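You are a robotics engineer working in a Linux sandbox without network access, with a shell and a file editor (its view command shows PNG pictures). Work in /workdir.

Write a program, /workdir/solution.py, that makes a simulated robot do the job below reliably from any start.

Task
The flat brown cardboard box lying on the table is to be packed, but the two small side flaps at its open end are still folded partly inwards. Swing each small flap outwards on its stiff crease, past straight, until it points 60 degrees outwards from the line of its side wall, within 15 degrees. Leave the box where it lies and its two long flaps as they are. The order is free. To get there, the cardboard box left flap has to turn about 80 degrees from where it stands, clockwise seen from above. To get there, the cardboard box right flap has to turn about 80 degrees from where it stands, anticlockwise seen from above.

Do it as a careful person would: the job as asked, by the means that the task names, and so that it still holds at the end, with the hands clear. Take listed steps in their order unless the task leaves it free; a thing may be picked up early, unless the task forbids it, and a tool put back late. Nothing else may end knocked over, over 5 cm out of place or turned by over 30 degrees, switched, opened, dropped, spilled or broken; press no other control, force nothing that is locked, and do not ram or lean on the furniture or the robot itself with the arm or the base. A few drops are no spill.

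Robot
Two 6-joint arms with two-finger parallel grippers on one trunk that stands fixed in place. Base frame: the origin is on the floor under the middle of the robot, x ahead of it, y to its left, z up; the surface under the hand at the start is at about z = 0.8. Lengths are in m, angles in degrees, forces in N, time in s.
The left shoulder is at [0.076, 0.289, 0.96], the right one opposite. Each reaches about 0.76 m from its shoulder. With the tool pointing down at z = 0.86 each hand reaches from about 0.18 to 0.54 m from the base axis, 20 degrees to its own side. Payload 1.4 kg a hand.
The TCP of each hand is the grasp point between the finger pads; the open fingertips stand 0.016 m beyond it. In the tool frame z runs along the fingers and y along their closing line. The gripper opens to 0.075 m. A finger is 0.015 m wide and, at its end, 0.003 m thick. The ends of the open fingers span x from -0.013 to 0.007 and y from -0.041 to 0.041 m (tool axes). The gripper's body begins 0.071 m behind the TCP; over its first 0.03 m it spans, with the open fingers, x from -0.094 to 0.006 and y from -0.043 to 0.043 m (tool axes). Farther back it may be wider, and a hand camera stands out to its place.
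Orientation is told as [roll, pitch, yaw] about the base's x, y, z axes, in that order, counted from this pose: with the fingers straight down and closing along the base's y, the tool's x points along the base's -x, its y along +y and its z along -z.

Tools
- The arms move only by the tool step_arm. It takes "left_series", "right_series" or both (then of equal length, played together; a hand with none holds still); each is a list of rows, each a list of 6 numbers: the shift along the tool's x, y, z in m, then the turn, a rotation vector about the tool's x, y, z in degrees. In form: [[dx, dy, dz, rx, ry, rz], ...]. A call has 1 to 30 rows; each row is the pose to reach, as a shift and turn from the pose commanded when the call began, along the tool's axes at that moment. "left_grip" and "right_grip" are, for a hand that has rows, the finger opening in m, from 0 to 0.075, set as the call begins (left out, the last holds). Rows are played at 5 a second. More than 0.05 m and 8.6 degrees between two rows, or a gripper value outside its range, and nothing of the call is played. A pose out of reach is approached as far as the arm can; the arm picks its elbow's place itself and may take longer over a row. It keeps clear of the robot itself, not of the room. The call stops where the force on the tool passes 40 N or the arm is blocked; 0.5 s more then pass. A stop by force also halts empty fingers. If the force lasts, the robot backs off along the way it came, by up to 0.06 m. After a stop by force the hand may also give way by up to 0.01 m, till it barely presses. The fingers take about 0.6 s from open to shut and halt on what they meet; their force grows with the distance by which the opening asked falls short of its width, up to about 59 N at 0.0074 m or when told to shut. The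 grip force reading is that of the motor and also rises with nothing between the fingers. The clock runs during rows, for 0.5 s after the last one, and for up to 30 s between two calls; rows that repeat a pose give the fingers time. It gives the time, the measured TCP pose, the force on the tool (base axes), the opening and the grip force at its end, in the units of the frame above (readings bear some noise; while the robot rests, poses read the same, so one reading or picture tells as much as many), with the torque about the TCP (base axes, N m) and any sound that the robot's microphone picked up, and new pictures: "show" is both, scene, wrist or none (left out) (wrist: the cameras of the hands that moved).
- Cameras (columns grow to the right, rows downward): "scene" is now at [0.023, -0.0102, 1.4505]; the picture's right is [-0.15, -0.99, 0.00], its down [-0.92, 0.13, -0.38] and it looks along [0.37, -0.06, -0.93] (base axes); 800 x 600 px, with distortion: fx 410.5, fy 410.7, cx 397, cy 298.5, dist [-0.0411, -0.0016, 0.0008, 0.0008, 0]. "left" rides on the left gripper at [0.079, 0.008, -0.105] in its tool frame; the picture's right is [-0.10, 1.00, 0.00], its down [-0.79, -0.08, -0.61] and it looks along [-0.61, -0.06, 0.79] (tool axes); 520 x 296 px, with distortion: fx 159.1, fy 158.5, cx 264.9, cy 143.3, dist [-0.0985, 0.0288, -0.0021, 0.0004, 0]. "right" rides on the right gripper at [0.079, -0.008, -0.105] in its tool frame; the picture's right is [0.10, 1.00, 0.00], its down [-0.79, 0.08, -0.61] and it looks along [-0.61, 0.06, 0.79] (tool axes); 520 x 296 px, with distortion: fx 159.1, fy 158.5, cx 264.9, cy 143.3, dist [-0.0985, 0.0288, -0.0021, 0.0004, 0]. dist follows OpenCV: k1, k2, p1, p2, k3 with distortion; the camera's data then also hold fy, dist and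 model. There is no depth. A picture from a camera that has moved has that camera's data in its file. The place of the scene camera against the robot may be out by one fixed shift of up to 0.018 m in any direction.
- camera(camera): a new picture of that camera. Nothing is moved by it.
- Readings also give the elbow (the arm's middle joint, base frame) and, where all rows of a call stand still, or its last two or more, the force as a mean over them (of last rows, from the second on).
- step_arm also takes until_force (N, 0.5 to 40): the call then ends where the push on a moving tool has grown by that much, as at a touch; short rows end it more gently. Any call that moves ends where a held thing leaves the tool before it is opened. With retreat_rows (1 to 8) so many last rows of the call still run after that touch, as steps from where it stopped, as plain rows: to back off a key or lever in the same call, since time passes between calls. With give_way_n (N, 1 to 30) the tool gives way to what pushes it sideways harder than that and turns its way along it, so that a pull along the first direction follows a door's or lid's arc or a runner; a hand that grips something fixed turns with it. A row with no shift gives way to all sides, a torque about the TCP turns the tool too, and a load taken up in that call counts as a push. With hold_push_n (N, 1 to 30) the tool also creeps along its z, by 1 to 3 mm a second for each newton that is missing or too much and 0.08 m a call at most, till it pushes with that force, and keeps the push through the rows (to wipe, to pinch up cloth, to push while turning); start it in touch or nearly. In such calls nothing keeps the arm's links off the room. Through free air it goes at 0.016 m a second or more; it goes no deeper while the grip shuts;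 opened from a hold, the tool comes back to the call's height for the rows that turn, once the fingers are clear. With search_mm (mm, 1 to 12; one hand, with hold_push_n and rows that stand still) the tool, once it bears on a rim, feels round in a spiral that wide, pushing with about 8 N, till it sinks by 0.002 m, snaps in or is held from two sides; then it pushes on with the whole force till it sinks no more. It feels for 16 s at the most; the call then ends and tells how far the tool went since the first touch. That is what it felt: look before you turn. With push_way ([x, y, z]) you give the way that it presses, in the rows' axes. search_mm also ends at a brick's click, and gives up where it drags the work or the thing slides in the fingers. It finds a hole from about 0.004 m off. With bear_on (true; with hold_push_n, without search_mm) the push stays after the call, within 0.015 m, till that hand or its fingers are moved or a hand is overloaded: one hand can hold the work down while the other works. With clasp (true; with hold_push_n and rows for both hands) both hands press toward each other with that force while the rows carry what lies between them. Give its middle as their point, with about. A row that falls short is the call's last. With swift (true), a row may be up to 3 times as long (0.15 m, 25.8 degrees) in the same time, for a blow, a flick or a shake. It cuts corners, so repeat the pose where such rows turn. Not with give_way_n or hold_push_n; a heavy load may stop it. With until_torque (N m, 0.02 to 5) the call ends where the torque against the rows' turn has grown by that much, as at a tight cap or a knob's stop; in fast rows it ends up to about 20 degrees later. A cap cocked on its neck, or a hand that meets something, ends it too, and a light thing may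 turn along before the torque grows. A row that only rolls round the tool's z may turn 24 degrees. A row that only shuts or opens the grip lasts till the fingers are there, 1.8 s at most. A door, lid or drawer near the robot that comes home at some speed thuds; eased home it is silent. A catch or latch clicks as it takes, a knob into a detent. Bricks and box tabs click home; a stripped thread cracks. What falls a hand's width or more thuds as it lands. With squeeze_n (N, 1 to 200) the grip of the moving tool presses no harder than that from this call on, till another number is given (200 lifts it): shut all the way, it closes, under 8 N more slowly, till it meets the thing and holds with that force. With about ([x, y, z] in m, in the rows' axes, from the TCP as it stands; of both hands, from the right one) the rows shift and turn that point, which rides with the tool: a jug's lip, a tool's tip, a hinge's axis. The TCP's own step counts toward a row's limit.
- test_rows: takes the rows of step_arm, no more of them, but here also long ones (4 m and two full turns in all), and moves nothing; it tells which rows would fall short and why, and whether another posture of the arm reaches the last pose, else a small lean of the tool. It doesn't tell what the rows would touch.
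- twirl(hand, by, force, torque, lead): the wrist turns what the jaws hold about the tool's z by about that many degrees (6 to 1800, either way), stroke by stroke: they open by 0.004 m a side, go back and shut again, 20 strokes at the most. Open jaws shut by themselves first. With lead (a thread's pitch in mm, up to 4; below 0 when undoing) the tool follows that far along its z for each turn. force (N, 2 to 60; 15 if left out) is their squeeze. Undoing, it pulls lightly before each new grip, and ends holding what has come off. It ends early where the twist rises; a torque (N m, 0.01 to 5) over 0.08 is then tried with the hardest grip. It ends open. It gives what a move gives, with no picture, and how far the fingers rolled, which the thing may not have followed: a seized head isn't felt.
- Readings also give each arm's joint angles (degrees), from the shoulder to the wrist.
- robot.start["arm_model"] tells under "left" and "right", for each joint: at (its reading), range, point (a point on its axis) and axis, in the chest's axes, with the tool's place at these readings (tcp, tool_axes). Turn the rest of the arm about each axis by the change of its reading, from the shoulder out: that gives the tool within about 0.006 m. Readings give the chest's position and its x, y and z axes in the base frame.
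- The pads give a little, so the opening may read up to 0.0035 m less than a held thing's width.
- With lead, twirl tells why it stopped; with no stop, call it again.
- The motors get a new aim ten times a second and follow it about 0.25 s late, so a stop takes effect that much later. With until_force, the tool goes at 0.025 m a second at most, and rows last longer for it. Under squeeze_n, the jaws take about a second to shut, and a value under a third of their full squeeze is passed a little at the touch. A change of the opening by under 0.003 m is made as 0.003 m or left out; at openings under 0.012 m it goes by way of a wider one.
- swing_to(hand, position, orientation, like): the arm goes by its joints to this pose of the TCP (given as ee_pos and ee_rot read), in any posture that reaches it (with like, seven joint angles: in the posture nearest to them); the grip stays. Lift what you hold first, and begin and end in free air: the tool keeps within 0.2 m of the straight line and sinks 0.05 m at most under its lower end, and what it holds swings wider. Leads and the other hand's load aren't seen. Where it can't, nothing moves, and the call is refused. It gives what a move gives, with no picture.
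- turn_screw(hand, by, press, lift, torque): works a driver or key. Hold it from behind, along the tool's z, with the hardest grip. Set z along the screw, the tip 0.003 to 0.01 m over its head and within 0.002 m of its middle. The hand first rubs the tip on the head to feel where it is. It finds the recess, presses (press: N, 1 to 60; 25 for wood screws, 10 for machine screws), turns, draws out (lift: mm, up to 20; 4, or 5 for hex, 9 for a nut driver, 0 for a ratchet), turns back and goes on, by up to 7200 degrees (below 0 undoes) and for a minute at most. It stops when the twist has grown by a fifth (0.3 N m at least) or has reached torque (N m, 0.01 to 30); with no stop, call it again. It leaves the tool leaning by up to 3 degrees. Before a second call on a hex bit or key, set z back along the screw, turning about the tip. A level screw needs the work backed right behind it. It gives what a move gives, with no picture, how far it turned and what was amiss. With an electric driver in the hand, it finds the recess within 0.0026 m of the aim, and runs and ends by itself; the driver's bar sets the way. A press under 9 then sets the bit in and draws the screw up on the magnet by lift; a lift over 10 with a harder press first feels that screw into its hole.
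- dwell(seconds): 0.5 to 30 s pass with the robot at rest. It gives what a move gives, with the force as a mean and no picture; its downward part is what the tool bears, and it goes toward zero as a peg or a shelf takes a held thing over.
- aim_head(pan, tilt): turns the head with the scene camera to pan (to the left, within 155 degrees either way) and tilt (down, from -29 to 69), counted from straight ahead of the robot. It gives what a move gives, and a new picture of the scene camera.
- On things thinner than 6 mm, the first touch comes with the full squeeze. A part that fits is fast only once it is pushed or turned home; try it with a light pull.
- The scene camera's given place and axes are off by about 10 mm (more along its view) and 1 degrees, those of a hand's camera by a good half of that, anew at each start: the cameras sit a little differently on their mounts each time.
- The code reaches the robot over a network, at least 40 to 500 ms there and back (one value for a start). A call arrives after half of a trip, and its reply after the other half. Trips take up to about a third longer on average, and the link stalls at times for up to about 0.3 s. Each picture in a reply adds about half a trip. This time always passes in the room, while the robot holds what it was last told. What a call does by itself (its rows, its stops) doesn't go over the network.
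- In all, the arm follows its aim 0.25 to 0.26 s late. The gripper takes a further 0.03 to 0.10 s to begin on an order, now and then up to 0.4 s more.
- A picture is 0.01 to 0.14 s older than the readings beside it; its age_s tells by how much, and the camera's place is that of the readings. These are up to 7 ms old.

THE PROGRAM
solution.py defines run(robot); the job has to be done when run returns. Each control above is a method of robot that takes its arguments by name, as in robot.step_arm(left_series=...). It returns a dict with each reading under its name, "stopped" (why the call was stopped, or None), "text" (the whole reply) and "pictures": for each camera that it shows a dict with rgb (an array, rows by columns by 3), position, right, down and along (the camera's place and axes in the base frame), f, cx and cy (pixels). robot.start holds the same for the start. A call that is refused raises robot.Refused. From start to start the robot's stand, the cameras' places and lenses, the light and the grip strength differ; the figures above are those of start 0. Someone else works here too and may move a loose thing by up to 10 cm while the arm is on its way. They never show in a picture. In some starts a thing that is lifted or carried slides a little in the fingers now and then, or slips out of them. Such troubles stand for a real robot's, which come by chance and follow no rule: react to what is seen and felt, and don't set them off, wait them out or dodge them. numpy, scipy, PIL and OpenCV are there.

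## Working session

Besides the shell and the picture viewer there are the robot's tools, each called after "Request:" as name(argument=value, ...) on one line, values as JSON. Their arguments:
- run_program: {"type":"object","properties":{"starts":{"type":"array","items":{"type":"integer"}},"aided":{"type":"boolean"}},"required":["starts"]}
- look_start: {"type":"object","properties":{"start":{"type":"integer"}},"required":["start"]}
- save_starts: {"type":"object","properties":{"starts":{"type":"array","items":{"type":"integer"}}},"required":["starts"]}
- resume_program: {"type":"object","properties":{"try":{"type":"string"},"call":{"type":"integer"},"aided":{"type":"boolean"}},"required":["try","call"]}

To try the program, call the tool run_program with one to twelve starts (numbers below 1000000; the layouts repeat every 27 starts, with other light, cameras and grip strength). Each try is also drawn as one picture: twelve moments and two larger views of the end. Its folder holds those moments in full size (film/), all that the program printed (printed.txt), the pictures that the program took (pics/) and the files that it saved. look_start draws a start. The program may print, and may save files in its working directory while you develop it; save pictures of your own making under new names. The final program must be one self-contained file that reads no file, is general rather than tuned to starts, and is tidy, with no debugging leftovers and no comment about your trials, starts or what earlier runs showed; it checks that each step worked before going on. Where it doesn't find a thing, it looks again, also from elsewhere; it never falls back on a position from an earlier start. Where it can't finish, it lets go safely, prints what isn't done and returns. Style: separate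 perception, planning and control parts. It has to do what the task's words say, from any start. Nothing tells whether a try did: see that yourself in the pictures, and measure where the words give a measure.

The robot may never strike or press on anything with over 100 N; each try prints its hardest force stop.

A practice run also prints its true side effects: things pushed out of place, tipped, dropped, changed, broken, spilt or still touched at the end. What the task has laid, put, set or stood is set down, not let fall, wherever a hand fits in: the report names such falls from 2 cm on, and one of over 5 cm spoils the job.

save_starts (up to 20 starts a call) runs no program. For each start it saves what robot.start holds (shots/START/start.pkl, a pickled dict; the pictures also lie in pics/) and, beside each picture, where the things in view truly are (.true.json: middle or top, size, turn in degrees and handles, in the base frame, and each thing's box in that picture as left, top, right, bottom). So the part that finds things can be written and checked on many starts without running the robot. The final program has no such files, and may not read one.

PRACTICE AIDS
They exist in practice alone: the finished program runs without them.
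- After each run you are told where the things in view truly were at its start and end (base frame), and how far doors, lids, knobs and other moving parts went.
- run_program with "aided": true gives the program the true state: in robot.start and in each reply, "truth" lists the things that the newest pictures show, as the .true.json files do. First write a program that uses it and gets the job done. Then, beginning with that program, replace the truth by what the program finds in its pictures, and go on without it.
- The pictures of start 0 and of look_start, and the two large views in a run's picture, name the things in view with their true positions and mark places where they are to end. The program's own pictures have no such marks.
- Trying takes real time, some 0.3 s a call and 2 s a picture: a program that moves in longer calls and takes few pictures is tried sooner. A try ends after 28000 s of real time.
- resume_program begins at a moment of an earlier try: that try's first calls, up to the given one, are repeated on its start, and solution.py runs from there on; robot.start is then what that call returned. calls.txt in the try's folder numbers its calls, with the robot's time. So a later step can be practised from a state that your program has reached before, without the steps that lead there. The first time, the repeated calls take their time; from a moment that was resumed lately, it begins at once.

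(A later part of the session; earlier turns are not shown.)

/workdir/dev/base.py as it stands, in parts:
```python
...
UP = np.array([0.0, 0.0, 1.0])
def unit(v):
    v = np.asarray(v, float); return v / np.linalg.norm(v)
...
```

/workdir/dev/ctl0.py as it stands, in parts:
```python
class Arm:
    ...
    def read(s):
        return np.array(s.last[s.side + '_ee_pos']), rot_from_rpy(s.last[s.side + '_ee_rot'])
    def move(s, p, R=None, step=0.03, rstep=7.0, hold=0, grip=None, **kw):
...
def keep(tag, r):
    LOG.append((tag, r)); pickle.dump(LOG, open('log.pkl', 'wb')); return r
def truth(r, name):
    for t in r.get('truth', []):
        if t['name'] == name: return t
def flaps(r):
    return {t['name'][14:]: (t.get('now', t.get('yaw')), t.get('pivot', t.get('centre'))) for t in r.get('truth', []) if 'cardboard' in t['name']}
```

Request:
run_program(starts=[0], aided=true)

```text
start 0: the program ran to its end; ended at 43 s after 19 calls; force stops 0; side effects: none; picture: runs/003_start0/film.png
truly, at the start (base frame, m): cardboard box left flap middle [0.322, 0.066, 0.819], turned to -20.0 degrees (shut -90.0, open 60.0); cardboard box back flap middle [0.41, -0.028, 0.837], turned to 4.0 degrees (shut -90.0, open 60.0); cardboard box front flap middle [0.41, -0.028, 0.802], turned to -0.9 degrees (shut -90.0, open 60.0); tumbler middle [0.47, -0.279, 0.846], turned -135.0 degrees; cardboard box middle [0.567, 0.128, 0.819], turned -45.0 degrees; cereal bowl middle [0.608, -0.212, 0.834], turned -135.0 degrees; kitchen timer dial middle [0.559, -0.375, 0.848], turned to 0.0 degrees (shut 0.0, open 355.0); kitchen timer middle [0.559, -0.375, 0.817], turned -135.0 degrees
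truly, at the end (base frame, m): cardboard box left flap middle [0.322, 0.066, 0.819], turned to -20.0 degrees (shut -90.0, open 60.0); cardboard box back flap middle [0.41, -0.028, 0.837], turned to 4.0 degrees (shut -90.0, open 60.0); cardboard box front flap middle [0.41, -0.028, 0.802], turned to -0.9 degrees (shut -90.0, open 60.0)
truly, parts that move: cardboard box left flap turns from -90 (shut) to 60 (open) degrees: -20 at the start, -20 to -20 on the way, -20 at the end; cardboard box back flap turns from -90 (shut) to 60 (open) degrees: 4 at the start, 4 to 4 on the way, 4 at the end; cardboard box front flap turns from -90 (shut) to 60 (open) degrees: -0.9 at the start, -0.9 to -0.9 on the way, -0.9 at the end; kitchen timer dial turns from 0 (shut) to 355 (open) degrees: 0 at the start, 0 to 0 on the way, 0 at the end; cardboard box right flap turns from -90 (shut) to 60 (open) degrees: -20 at the start, -20 to -20 on the way, -20 at the end

right_ee_pos: [0.2487, -0.3804, 1.0183]
right_ee_rot: [0.2, 0.3, 0.0]
right_ft_force: [-1.0, 0.8, -2.0]
right_ft_torque: [-0.07, -0.02, -0.03]
right_finger_gap: 0.0749
right_grasp_force: 0.1
right_joint angles: [-19.1, -4.8, 0.0, 100.5, 84.7, 90.0, -19.1]
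right_elbow: [0.058, -0.2989, 1.223]
chest position: [-0.0001, -0.0, 0.9601]
chest axes: [[1.0, 0.0, 0.0], [0.0, 1.0, 0.0], [0.0, 0.0, 1.0]]
head pan, tilt: [4.9, 55.0]
 right t 15.5 p [0.3131 0.0188 0.882 ] err [1.242 1.368 3.   ] rerr [ 0.1  0.  -0.1] F [-0.2, -1.3, 3.5] q [59.1, 8.4, 0.0, 148.5, -31.9, 93.4, -87.5]
 right t 16.5 p [0.3166 0.0213 0.8577] err [-2.329 -3.203 -1.3  ] rerr [-0.6  0.4 -0.3] F [-2.0, -2.0, 2.9] q [58.9, 14.9, 0.0, 148.3, -37.4, 93.4, -87.5]
 right t 22.4 p [0.3176 0.0208 0.8536] err [ 2.2065 -0.1675  4.6   ] rerr [ 0.2 -0.5  0. ] F [-0.3, -0.4, 1.9] q [50.3, 13.0, 0.0, 131.3, -9.6, 86.8, -3.5]
 right t 28.3 p [0.3187 0.0223 0.8613] err [-0.229 -2.203  2.3  ] rerr [-0.   0.   0.1] F [-1.2, -3.0, 2.5] q [40.6, 15.7, 0.0, 146.0, -35.8, 78.2, 81.5]
 right t 34.6 p [ 0.2788 -0.0001  1.1461] err [-1.2 -0.1 -3.9] rerr [-0.3  0.5 -0.1] F [-3.9, -0.8, -1.4] q [32.4, -22.2, 0.0, 138.8, -26.0, 52.4, 90.0]
 right t 37.1 p [ 0.2789 -0.      1.1467] err [-1.1 -0.  -3.3] rerr [-0.5  0.5 -0.1] F [-1.5, -1.0, -1.9] q [32.4, -22.2, 0.0, 138.6, -25.7, 52.5, 89.9]
 right t 40.6 p [0.281  0.0002 1.148 ] err [ 1.   0.2 -2. ] rerr [-0.1  0.5  0.2] F [2.0, 0.2, 2.8] q [41.1, -28.8, 0.0, 132.2, -13.2, 60.8, 0.3]
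 right t 43.0 p [0.2812 0.0004 1.1484] err [ 1.2  0.4 -1.6] rerr [-0.1  0.2 -0.1] F [1.6, 0.2, -0.3] q [41.3, -28.8, 0.0, 132.2, -13.2, 61.4, 0.1]
t: 43.0
left_ee_pos: [0.2491, 0.4208, 0.9998]
left_ee_rot: [0.4, -0.3, -0.1]
left_ft_force: [-1.2, -0.4, -1.1]
left_mean force: [-1.16, -0.97, -0.96]
left_ft_torque: [0.08, -0.01, 0.0]
left_finger_gap: 0.0749
left_grasp_force: 0.0
left_joint angles: [-27.2, -2.4, 0.0, 102.3, 79.6, 90.2, -27.3]
left_elbow: [0.068, 0.3039, 1.224]
right_ee_pos: [0.2812, 0.0004, 1.1484]
right_ee_rot: [53.4, -89.8, 16.5]
right_ft_force: [1.6, 0.2, -0.3]
right_mean force: [1.49, 0.79, -0.5]
right_ft_torque: [0.02, 0.01, -0.03]
right_finger_gap: 0.0749
right_grasp_force: 0.1
right_joint angles: [41.3, -28.8, 0.0, 132.2, -13.2, 61.4, 0.1]
right_elbow: [-0.0211, -0.3711, 1.191]
right joints allow a turn about the tool's z of: [110.0, -110.0]
chest position: [-0.0001, -0.0, 0.9601]
chest axes: [[1.0, 0.0, 0.0], [0.0, 1.0, 0.0], [0.0, 0.0, 1.0]]
head pan, tilt: [-0.1, 60.1]
```

```bash
cd /workdir; ls runs/003_start0 runs/003_start0/pics; head -c 900 runs/003_start0/printed.txt; cat runs/003_start0/calls.txt | cut -c1-150 | head -8
cat > dev/mont.py <<'EOF'
import sys
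from PIL import Image, ImageDraw
def mont(files,out,cols,scale=1,crop=None):
    ims=[Image.open(f).convert('RGB') if isinstance(f,str) else Image.fromarray(f) for f in files]
    if crop: ims=[i.crop(crop) for i in ims]
    ims=[i.resize((int(i.width*scale),int(i.height*scale)),Image.LANCZOS) for i in ims]
    w,h=max(i.width for i in ims),max(i.height for i in ims)
    M=Image.new('RGB',(w*min(cols,len(ims)),h*((len(ims)+cols-1)//cols)))
    for k,i in enumerate(ims):
        if isinstance(files[k],str): ImageDraw.Draw(i).text((3,3),files[k].replace('runs/','').replace('/pics',''),fill=(255,255,0))
        M.paste(i,(w*(k%cols),h*(k//cols)))
    M.save(out)
if __name__=='__main__':
    mont(sys.argv[4:],sys.argv[1],int(sys.argv[2]),float(sys.argv[3]))
EOF
```

```text
runs/003_start0:
calls.txt
film
film.png
log.pkl
pics
printed.txt
solution.py

runs/003_start0/pics:
000_left.json
000_left.png
000_right.json
000_right.png
000_scene.json
000_scene.png
004_scene.json
004_scene.png
008_right.json
008_right.png
008_scene.json
008_scene.png
009_right.json
009_right.png
009_scene.json
009_scene.png
012_right.json
012_right.png
012_scene.json
012_scene.png
015_right.json
015_right.png
015_scene.json
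015_scene.png
017_scene.json
017_scene.png
018_right.json
018_right.png
018_scene.json
018_scene.png
019_right.json
019_right.png
019_scene.json
019_scene.png
020_right.json
020_right.png
020_scene.json
020_scene.png
021_right.json
021_right.png
021_scene.json
021_scene.png
<class 'list'> [{'name': 'cardboard box left flap', 'centre': [0.322, 0.066, 0.819], 'handles': [[0.321, 0.064, 0.819]], 'moves': 'turns', 'axis': [0.0, 0.0, -1.0], 'pivot': [0.326, 0.074, 0.819], 'now': -20.0, 'shut_open': [-90.0, 60.0]}]
 left t 3.1 p [0.2484 0.42   0.9994] err [-1.6 -0.  -0.6] rerr [0.5 0.1 0.2] F [-3.4, -2.6, -2.9] q [-27.1, -2.4, 0.0, 102.6, 79.6, 90.3, -27.2]
 right t 5.7 p [ 0.2485 -0.3805  1.0183] err [-1.5 -0.5 -1.7] rerr [-0.5  0.4 -0.1] F [-1.7, 1.1, -3.3] q [-19.1, -4.8, 0.0, 100.5, 84.7, 90.0, -19.1]
t: 7.0
left_ee_pos: [0.2486, 0.4204, 0.9995]
left_ee_rot: [0.4, -0.2, -0.1]
left_ft_force: [-1.4, -1.5, -1.7]
left_ft_torque: [0.08, -0.02, 0.06]
left_finger_gap: 0.0749
left_grasp_force: 0.0
left_joint angles: [-27.2, -2.4, 0.0, 102.5, 79.6, 90.3, -27.3]
left_elbow: [0.068, 0.3039, 1.224]
right_ee_pos: [0.2487, -0.3804, 1.0183]
right_ee_rot: [0.2, 0.3, 0.0]
rig1 3.1 s step_arm
2 5.7 s step_arm
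3 7.0 s aim_head
4 9.5 s step_arm
5 14.5 s step_arm
6 15.5 s step_arm
7 16.5 s step_arm
8 17.9 s step_arm
```

```bash
cd /workdir; P=runs/003_start0/pics; python3 dev/mont.py /tmp/a.png 2 1.7 $P/008_right.png $P/009_right.png $P/012_right.png $P/015_right.png $P/018_right.png $P/019_right.png; python3 -c "
import sys; sys.path.insert(0,'dev')
from mont import mont
P='$P/'
mont([P+f'{n:03d}_scene.png' for n in (4,9,12,15)],'/tmp/b.png',2,1.6,(150,120,650,520))
mont([P+f'{n:03d}_scene.png' for n in (18,19,20,21)],'/tmp/c.png',2,1)
"
```

```text
(no output)
```

View /tmp/a.png

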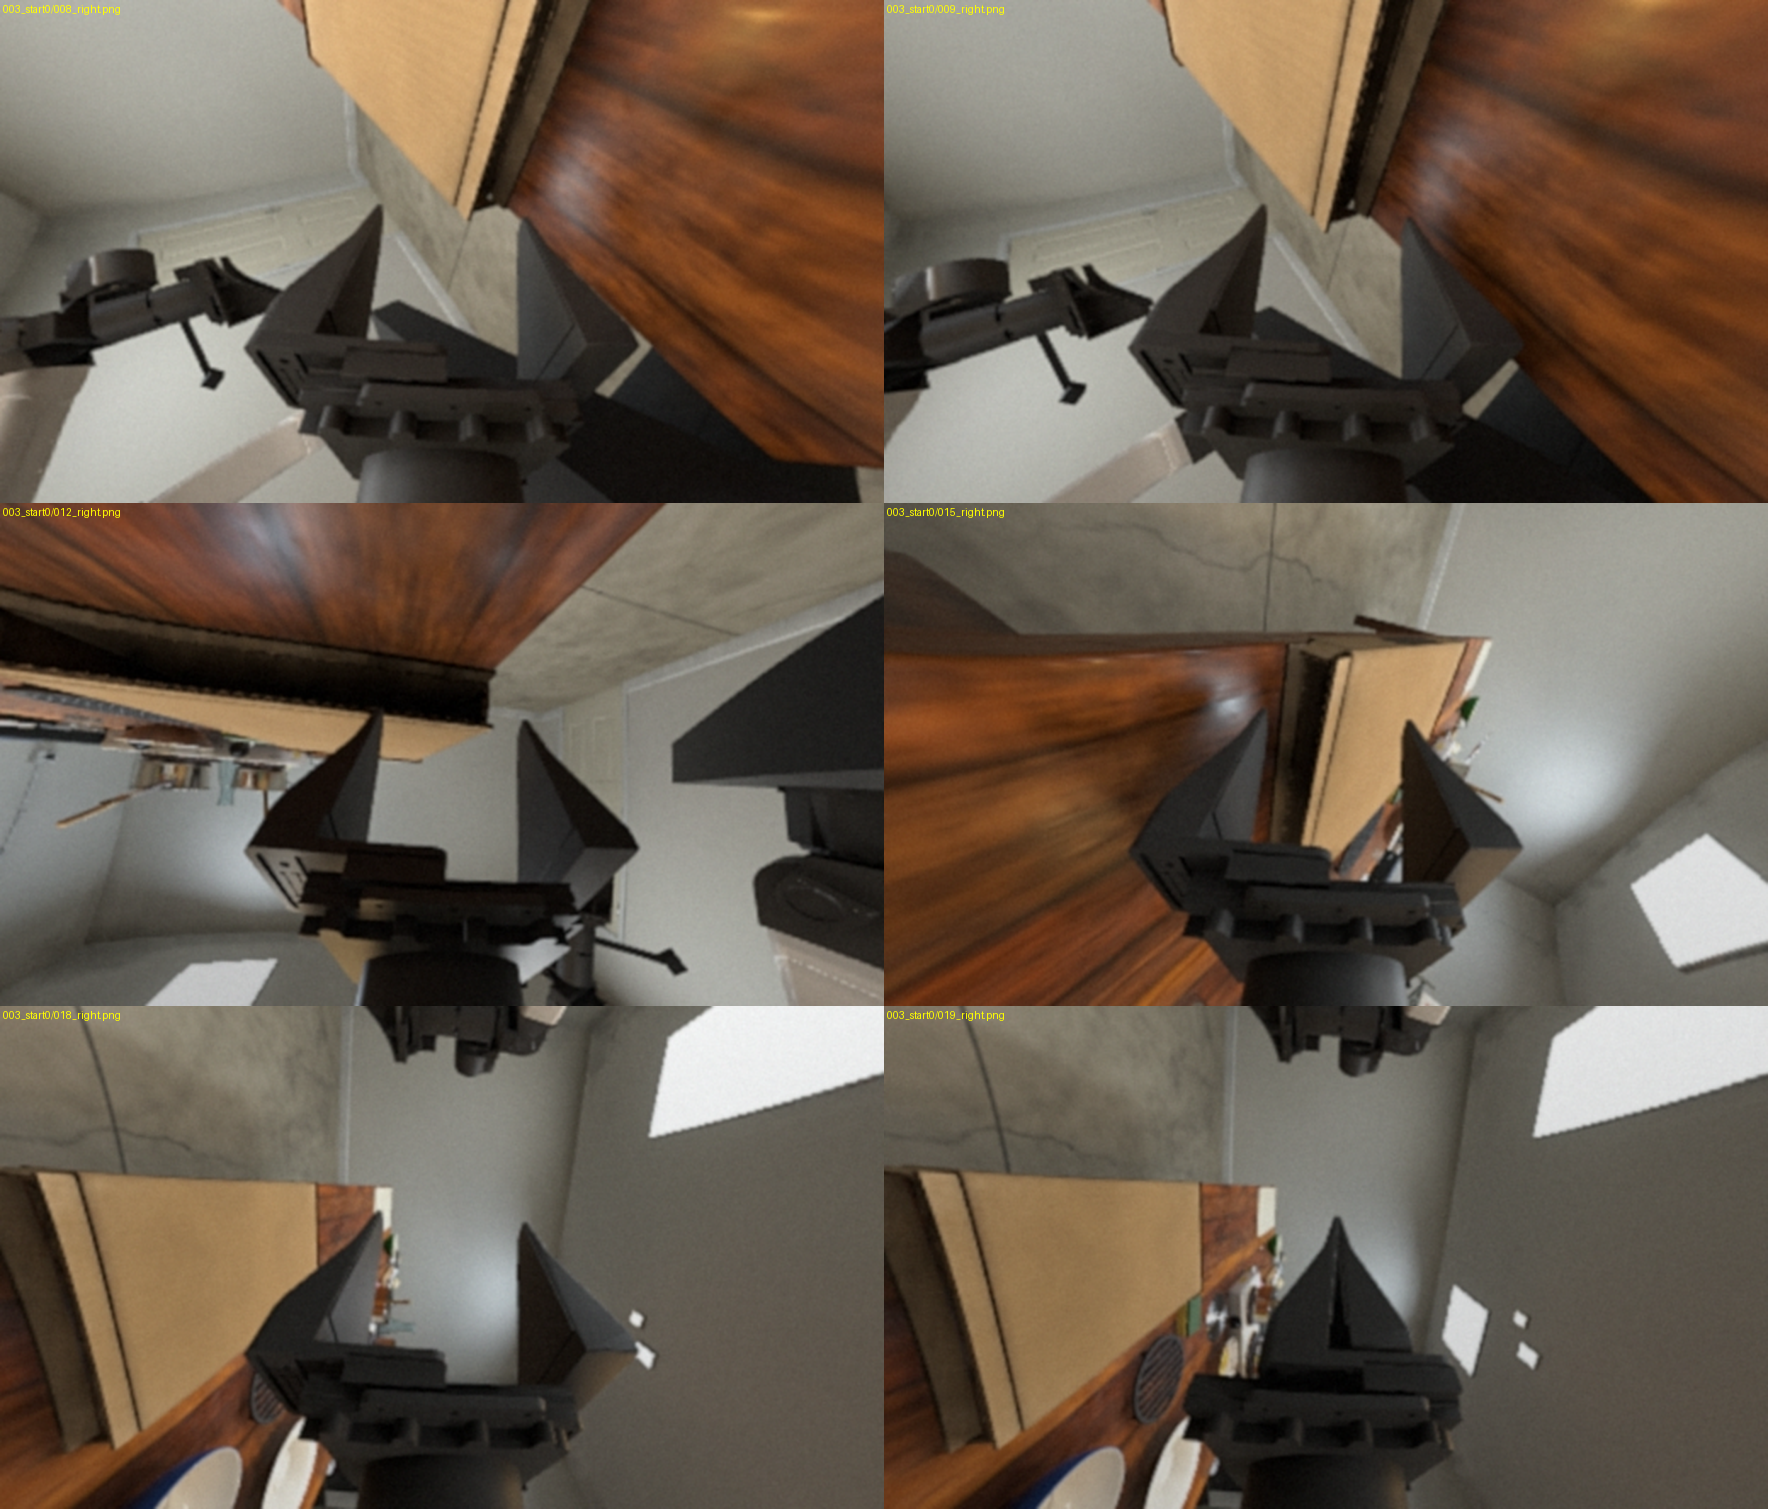

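View /tmp/b.png

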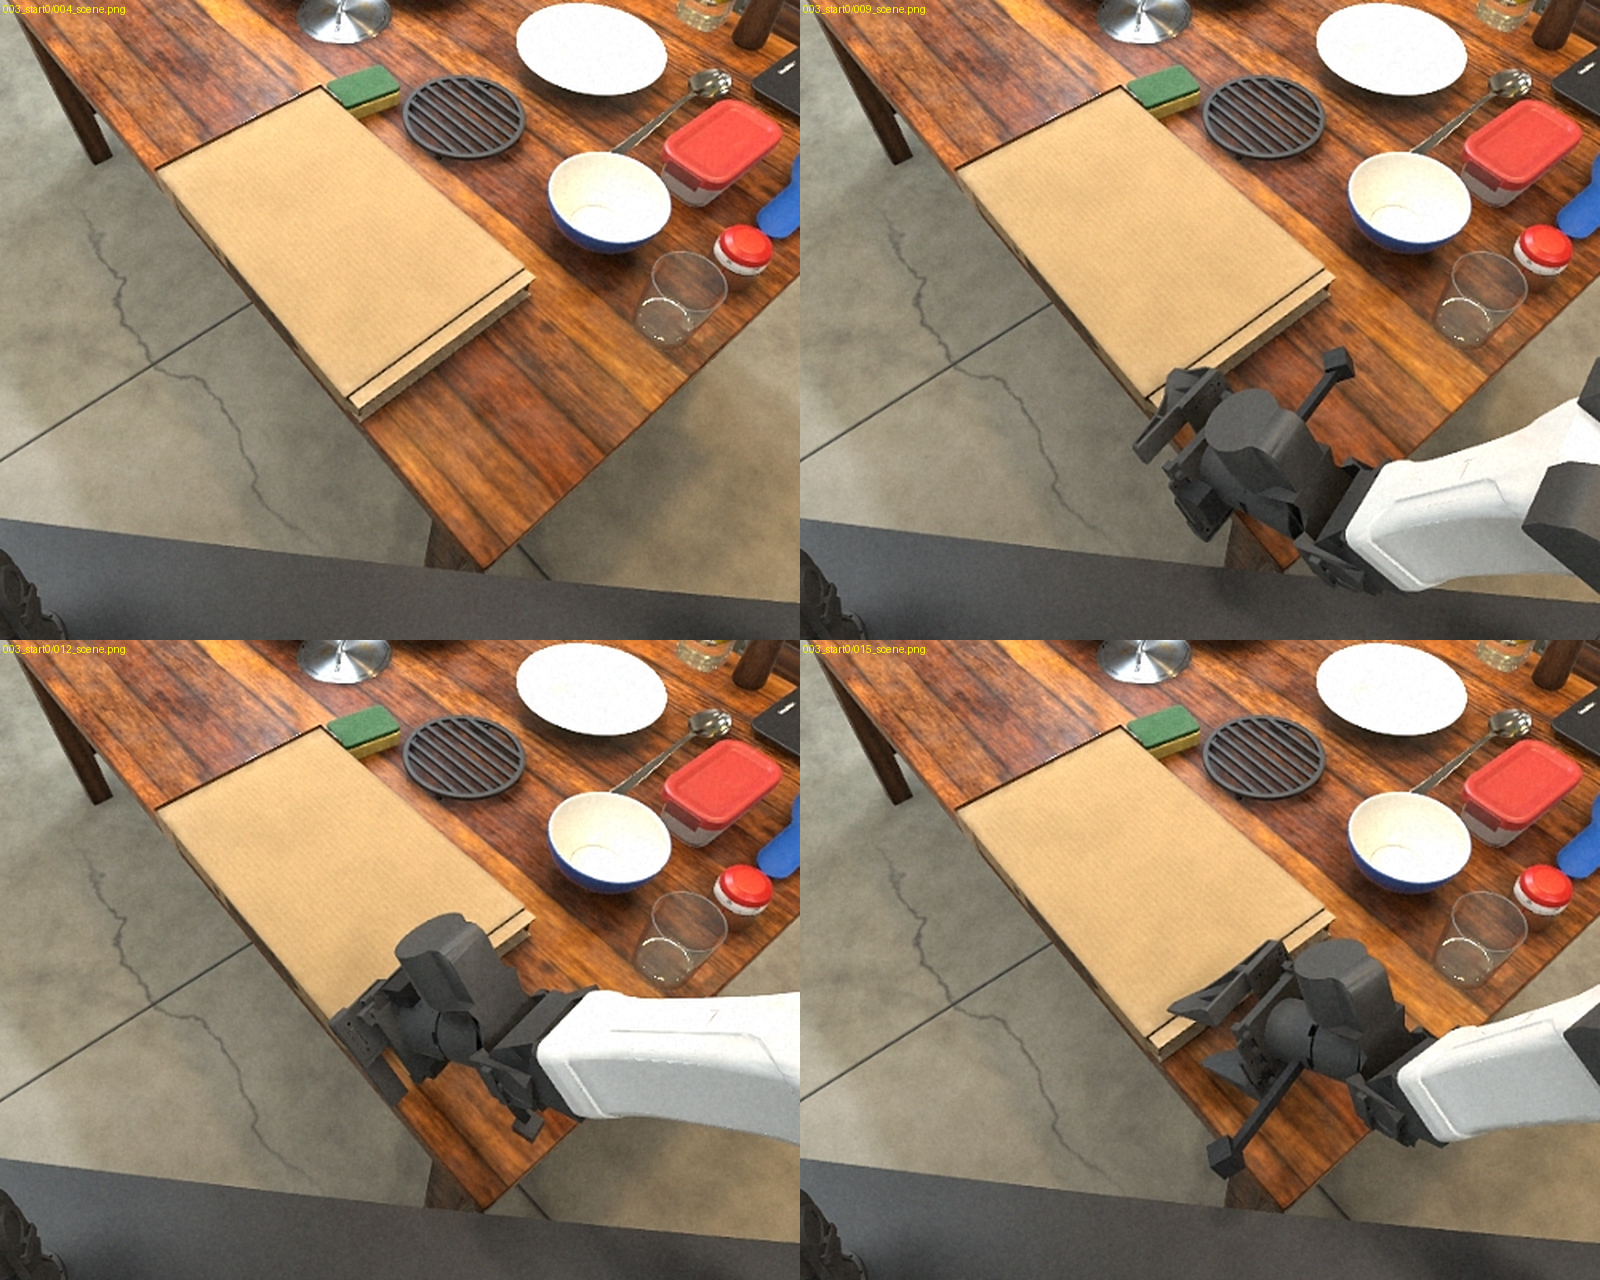

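View /tmp/c.png

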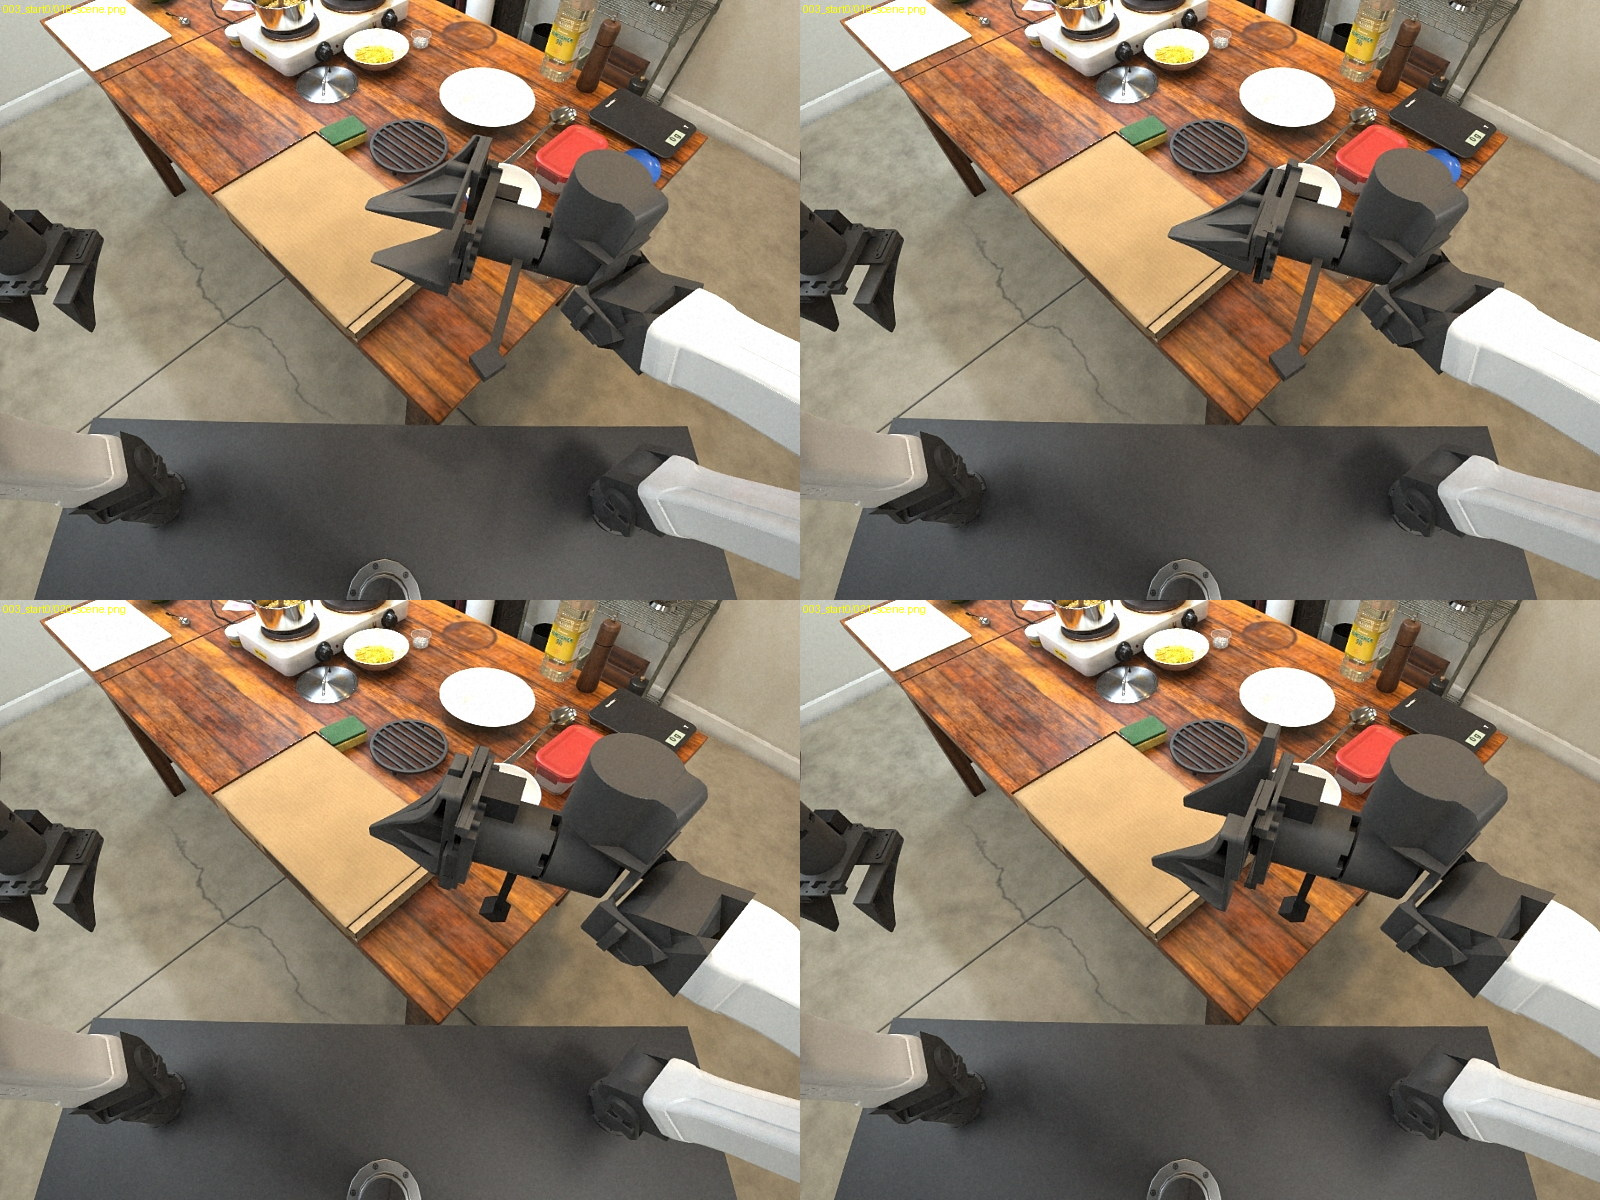

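```bash
cd /workdir/dev && cat >> ctl0.py <<'EOF'
def box_frame(r):
    t = truth(r, 'cardboard box left flap'); b = truth(r, 'cardboard box back flap')
    Y = -unit(b['axis']); X = np.cross(Y, UP)
    O = np.array(t['pivot']) + 0.1325 * Y; O[2] = 0.8
    return O, np.c_[X, Y, UP]
def hook_rot(s, pitch, phi):
    p, f = np.radians(pitch), np.radians(phi)
    X = np.array([np.cos(p), 0, np.sin(p)]); Y = np.array([0, s, 0.0])
    z = -X * np.cos(f) + Y * np.sin(f); x = Y * np.cos(f) + X * np.sin(f)
    return np.c_[x, np.cross(z, x), z]
def settle(A, p, R, n=2, **kw):
    r = A.move(p, R)
    for i in range(n):
        pp, RR = A.read()
        r = A.move(A.p + 0.8 * (p - pp), R, **(kw if i == n - 1 else {}))
    return r
EOF
cat > e2.py <<'EOF'
def run(robot):
    L, R = Arm(robot, 'left'), Arm(robot, 'right')
    O, B = box_frame(robot.start)
    L.move([0.25, 0.42, 1.0])
    r = keep('head', robot.aim_head(pan=5, tilt=55))
    s = -1
    Rt = B @ hook_rot(s, 35, 15); tip = np.array([0.005, s * 0.039, 0.016])
    def tcp(u, v, z): return O + B @ [u, s * (0.1325 + v), z] - Rt @ tip
    def rep(tag, r):
        p, RR = R.read(); q = B.T @ (p + RR @ tip - O)
        print(tag, 'tip', (np.array([q[0], s * q[1] - .1325, q[2]]) * 1000).round(1), r['right_ft_force'], flaps(r)); keep(tag, r)
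    R.move([0.28, -0.12, 1.0])
    R.move(tcp(.06, -.025, .10), Rt)
    rep('a', settle(R, tcp(.045, -.025, .03), Rt, show='both'))
    rep('b', settle(R, tcp(.035, -.025, .016), Rt, show='both'))
    rep('c', settle(R, tcp(.008, -.025, .016), Rt, show='both'))
    for v in (-.012, -.006, 0, .005, .010, .015, .02, .025):
        rep(v, settle(R, tcp(.008, v, .016), Rt, n=1, show='both'))
    rep('d', R.move(tcp(.04, .025, .03), show='both'))
    R.move(tcp(.06, -.0, .10))
    rep('e', keep('x', robot.dwell(seconds=10)))
    rep('f', R.move(tcp(.06, -.0, .101), show='both'))
EOF
cat base.py ctl0.py e2.py > ../solution.py
```

```text
(no output)
```

Request:
run_program(starts=[0], aided=true)

```text
start 0: the program ran to its end; ended at 45 s after 33 calls; force stops 0; side effects: none; picture: runs/004_start0/film.png
truly, at the start (base frame, m): cardboard box left flap middle [0.322, 0.066, 0.819], turned to -20.0 degrees (shut -90.0, open 60.0); cardboard box back flap middle [0.41, -0.028, 0.837], turned to 4.0 degrees (shut -90.0, open 60.0); cardboard box front flap middle [0.41, -0.028, 0.802], turned to -0.9 degrees (shut -90.0, open 60.0); tumbler middle [0.47, -0.279, 0.846], turned -135.0 degrees; cardboard box middle [0.567, 0.128, 0.819], turned -45.0 degrees; cereal bowl middle [0.608, -0.212, 0.834], turned -135.0 degrees; kitchen timer dial middle [0.559, -0.375, 0.848], turned to 0.0 degrees (shut 0.0, open 355.0); kitchen timer middle [0.559, -0.375, 0.817], turned -135.0 degrees
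truly, at the end (base frame, m): cardboard box left flap middle [0.317, 0.077, 0.819], turned to 60.0 degrees (shut -90.0, open 60.0); cardboard box back flap middle [0.409, -0.027, 0.837], turned to 3.9 degrees (shut -90.0, open 60.0); cardboard box front flap middle [0.409, -0.027, 0.802], turned to -0.8 degrees (shut -90.0, open 60.0); cardboard box middle [0.566, 0.129, 0.819], turned -45.0 degrees; tumbler middle [0.47, -0.279, 0.846], turned -135.0 degrees; cereal bowl middle [0.608, -0.212, 0.834], turned -135.0 degrees
truly, parts that move: cardboard box left flap turns from -90 (shut) to 60 (open) degrees: -20 at the start, -20 to 60 on the way, 60 at the end; cardboard box back flap turns from -90 (shut) to 60 (open) degrees: 4 at the start, 3.9 to 4 on the way, 3.9 at the end; cardboard box front flap turns from -90 (shut) to 60 (open) degrees: -0.9 at the start, -0.9 to -0.8 on the way, -0.8 at the end; kitchen timer dial turns from 0 (shut) to 355 (open) degrees: 0 at the start, 0 to 0 on the way, 0 at the end; cutlery drawer slides from 0 (shut) to 330 (open) mm: 0 at the start, 0 to 0 on the way, 0 at the end
, 0.074, 0.819]), 'back flap': (4.0, [0.416, -0.023, 0.836]), 'front flap': (-0.9, [0.416, -0.023, 0.802]), '': (-45.0, [0.567, 0.128, 0.819])}
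-0.012 tip [  8.1 -12.5  14.2] [2.9, 0.9, -2.3] {'left flap': (-20.0, [0.326, 0.074, 0.819]), 'back flap': (4.0, [0.416, -0.023, 0.836]), 'front flap': (-0.9, [0.416, -0.023, 0.802]), '': (-45.0, [0.567, 0.128, 0.819])}
-0.006 tip [ 7.9 -6.7 14.4] [2.8, 1.3, -0.9] {'left flap': (-20.0, [0.326, 0.074, 0.819]), 'back flap': (4.0, [0.416, -0.023, 0.836]), 'front flap': (-0.9, [0.416, -0.023, 0.802]), '': (-45.0, [0.567, 0.128, 0.819])}
0 tip [ 8.6 -0.9 13.2] [1.9, 1.0, -3.1] {'left flap': (-5.4, [0.325, 0.074, 0.819]), 'back flap': (4.0, [0.415, -0.022, 0.836]), 'front flap': (-0.9, [0.415, -0.022, 0.802]), '': (-45.0, [0.567, 0.129, 0.819])}
0.005 tip [ 8.8  4.5 14. ] [2.6, 0.6, -3.1] {'left flap': (19.9, [0.325, 0.075, 0.819]), 'back flap': (3.9, [0.415, -0.022, 0.836]), 'front flap': (-0.9, [0.415, -0.022, 0.802]), '': (-45.0, [0.567, 0.129, 0.819])}
0.01 tip [ 9.1  9.1 13.8] [1.8, 1.1, -1.6] {'left flap': (38.3, [0.325, 0.075, 0.819]), 'back flap': (3.9, [0.415, -0.022, 0.836]), 'front flap': (-0.9, [0.415, -0.022, 0.802]), '': (-45.0, [0.567, 0.129, 0.819])}
0.015 tip [ 9.  14.4 13.7] [1.0, -1.2, -0.4] {'left flap': (52.0, [0.325, 0.075, 0.819]), 'back flap': (3.9, [0.415, -0.022, 0.836]), 'front flap': (-0.8, [0.415, -0.022, 0.802]), '': (-45.0, [0.567, 0.129, 0.819])}
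0.02 tip [ 8.9 19.9 14.5] [1.3, 1.4, -2.5] {'left flap': (57.3, [0.325, 0.075, 0.819]), 'back flap': (3.9, [0.415, -0.022, 0.836]), 'front flap': (-0.8, [0.415, -0.022, 0.802]), '': (-45.0, [0.567, 0.129, 0.819])}
0.025 tip [ 8.6 24.3 14.9] [1.6, 1.1, -1.3] {'left flap': (60.0, [0.325, 0.075, 0.819]), 'back flap': (3.9, [0.415, -0.022, 0.836]), 'front flap': (-0.8, [0.415, -0.022, 0.802]), '': (-45.0, [0.566, 0.129, 0.819])}
d tip [40.1 23.2 26.4] [3.8, 2.7, -2.3] {'left flap': (60.0, [0.325, 0.075, 0.819]), 'back flap': (3.9, [0.415, -0.022, 0.836]), 'front flap': (-0.8, [0.415, -0.022, 0.802]), '': (-45.0, [0.566, 0.129, 0.819])}
e tip [63.   0.6 94. ] [0.6, 0.8, -2.1] {'left flap': (60.0, [0.325, 0.075, 0.819]), 'back flap': (3.9, [0.415, -0.022, 0.836]), 'front flap': (-0.8, [0.415, -0.022, 0.802]), '': (-45.0, [0.566, 0.129, 0.819])}
f tip [62.7  0.2 95.5] [-0.9, 0.7, -2.5] {'left flap': (60.0, [0.325, 0.075, 0.819]), 'back flap': (3.9, [0.415, -0.022, 0.836]), 'front flap': (-0.8, [0.415, -0.022, 0.802]), '': (-45.0, [0.566, 0.129, 0.819])}
```

```bash
cd /workdir; ls runs/004_start0/pics | grep right.png | tr '\n' ' '; python3 -c "
import sys,glob; sys.path.insert(0,'dev')
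from mont import mont
f=sorted(glob.glob('runs/004_start0/pics/*right.png'))[1:]
mont([f[i] for i in (0,1,2,5,7,9,10,11,12)],'/tmp/a.png',3,3,(160,30,360,180))
f=sorted(glob.glob('runs/004_start0/pics/*scene.png'))
mont([f[i] for i in (1,4,-3,-1)],'/tmp/b.png',2,3,(270,260,520,460))
"
```

```text
000_right.png 008_right.png 011_right.png 014_right.png 016_right.png 018_right.png 020_right.png 022_right.png 024_right.png 026_right.png 028_right.png 030_right.png 031_right.png 035_right.png 
```

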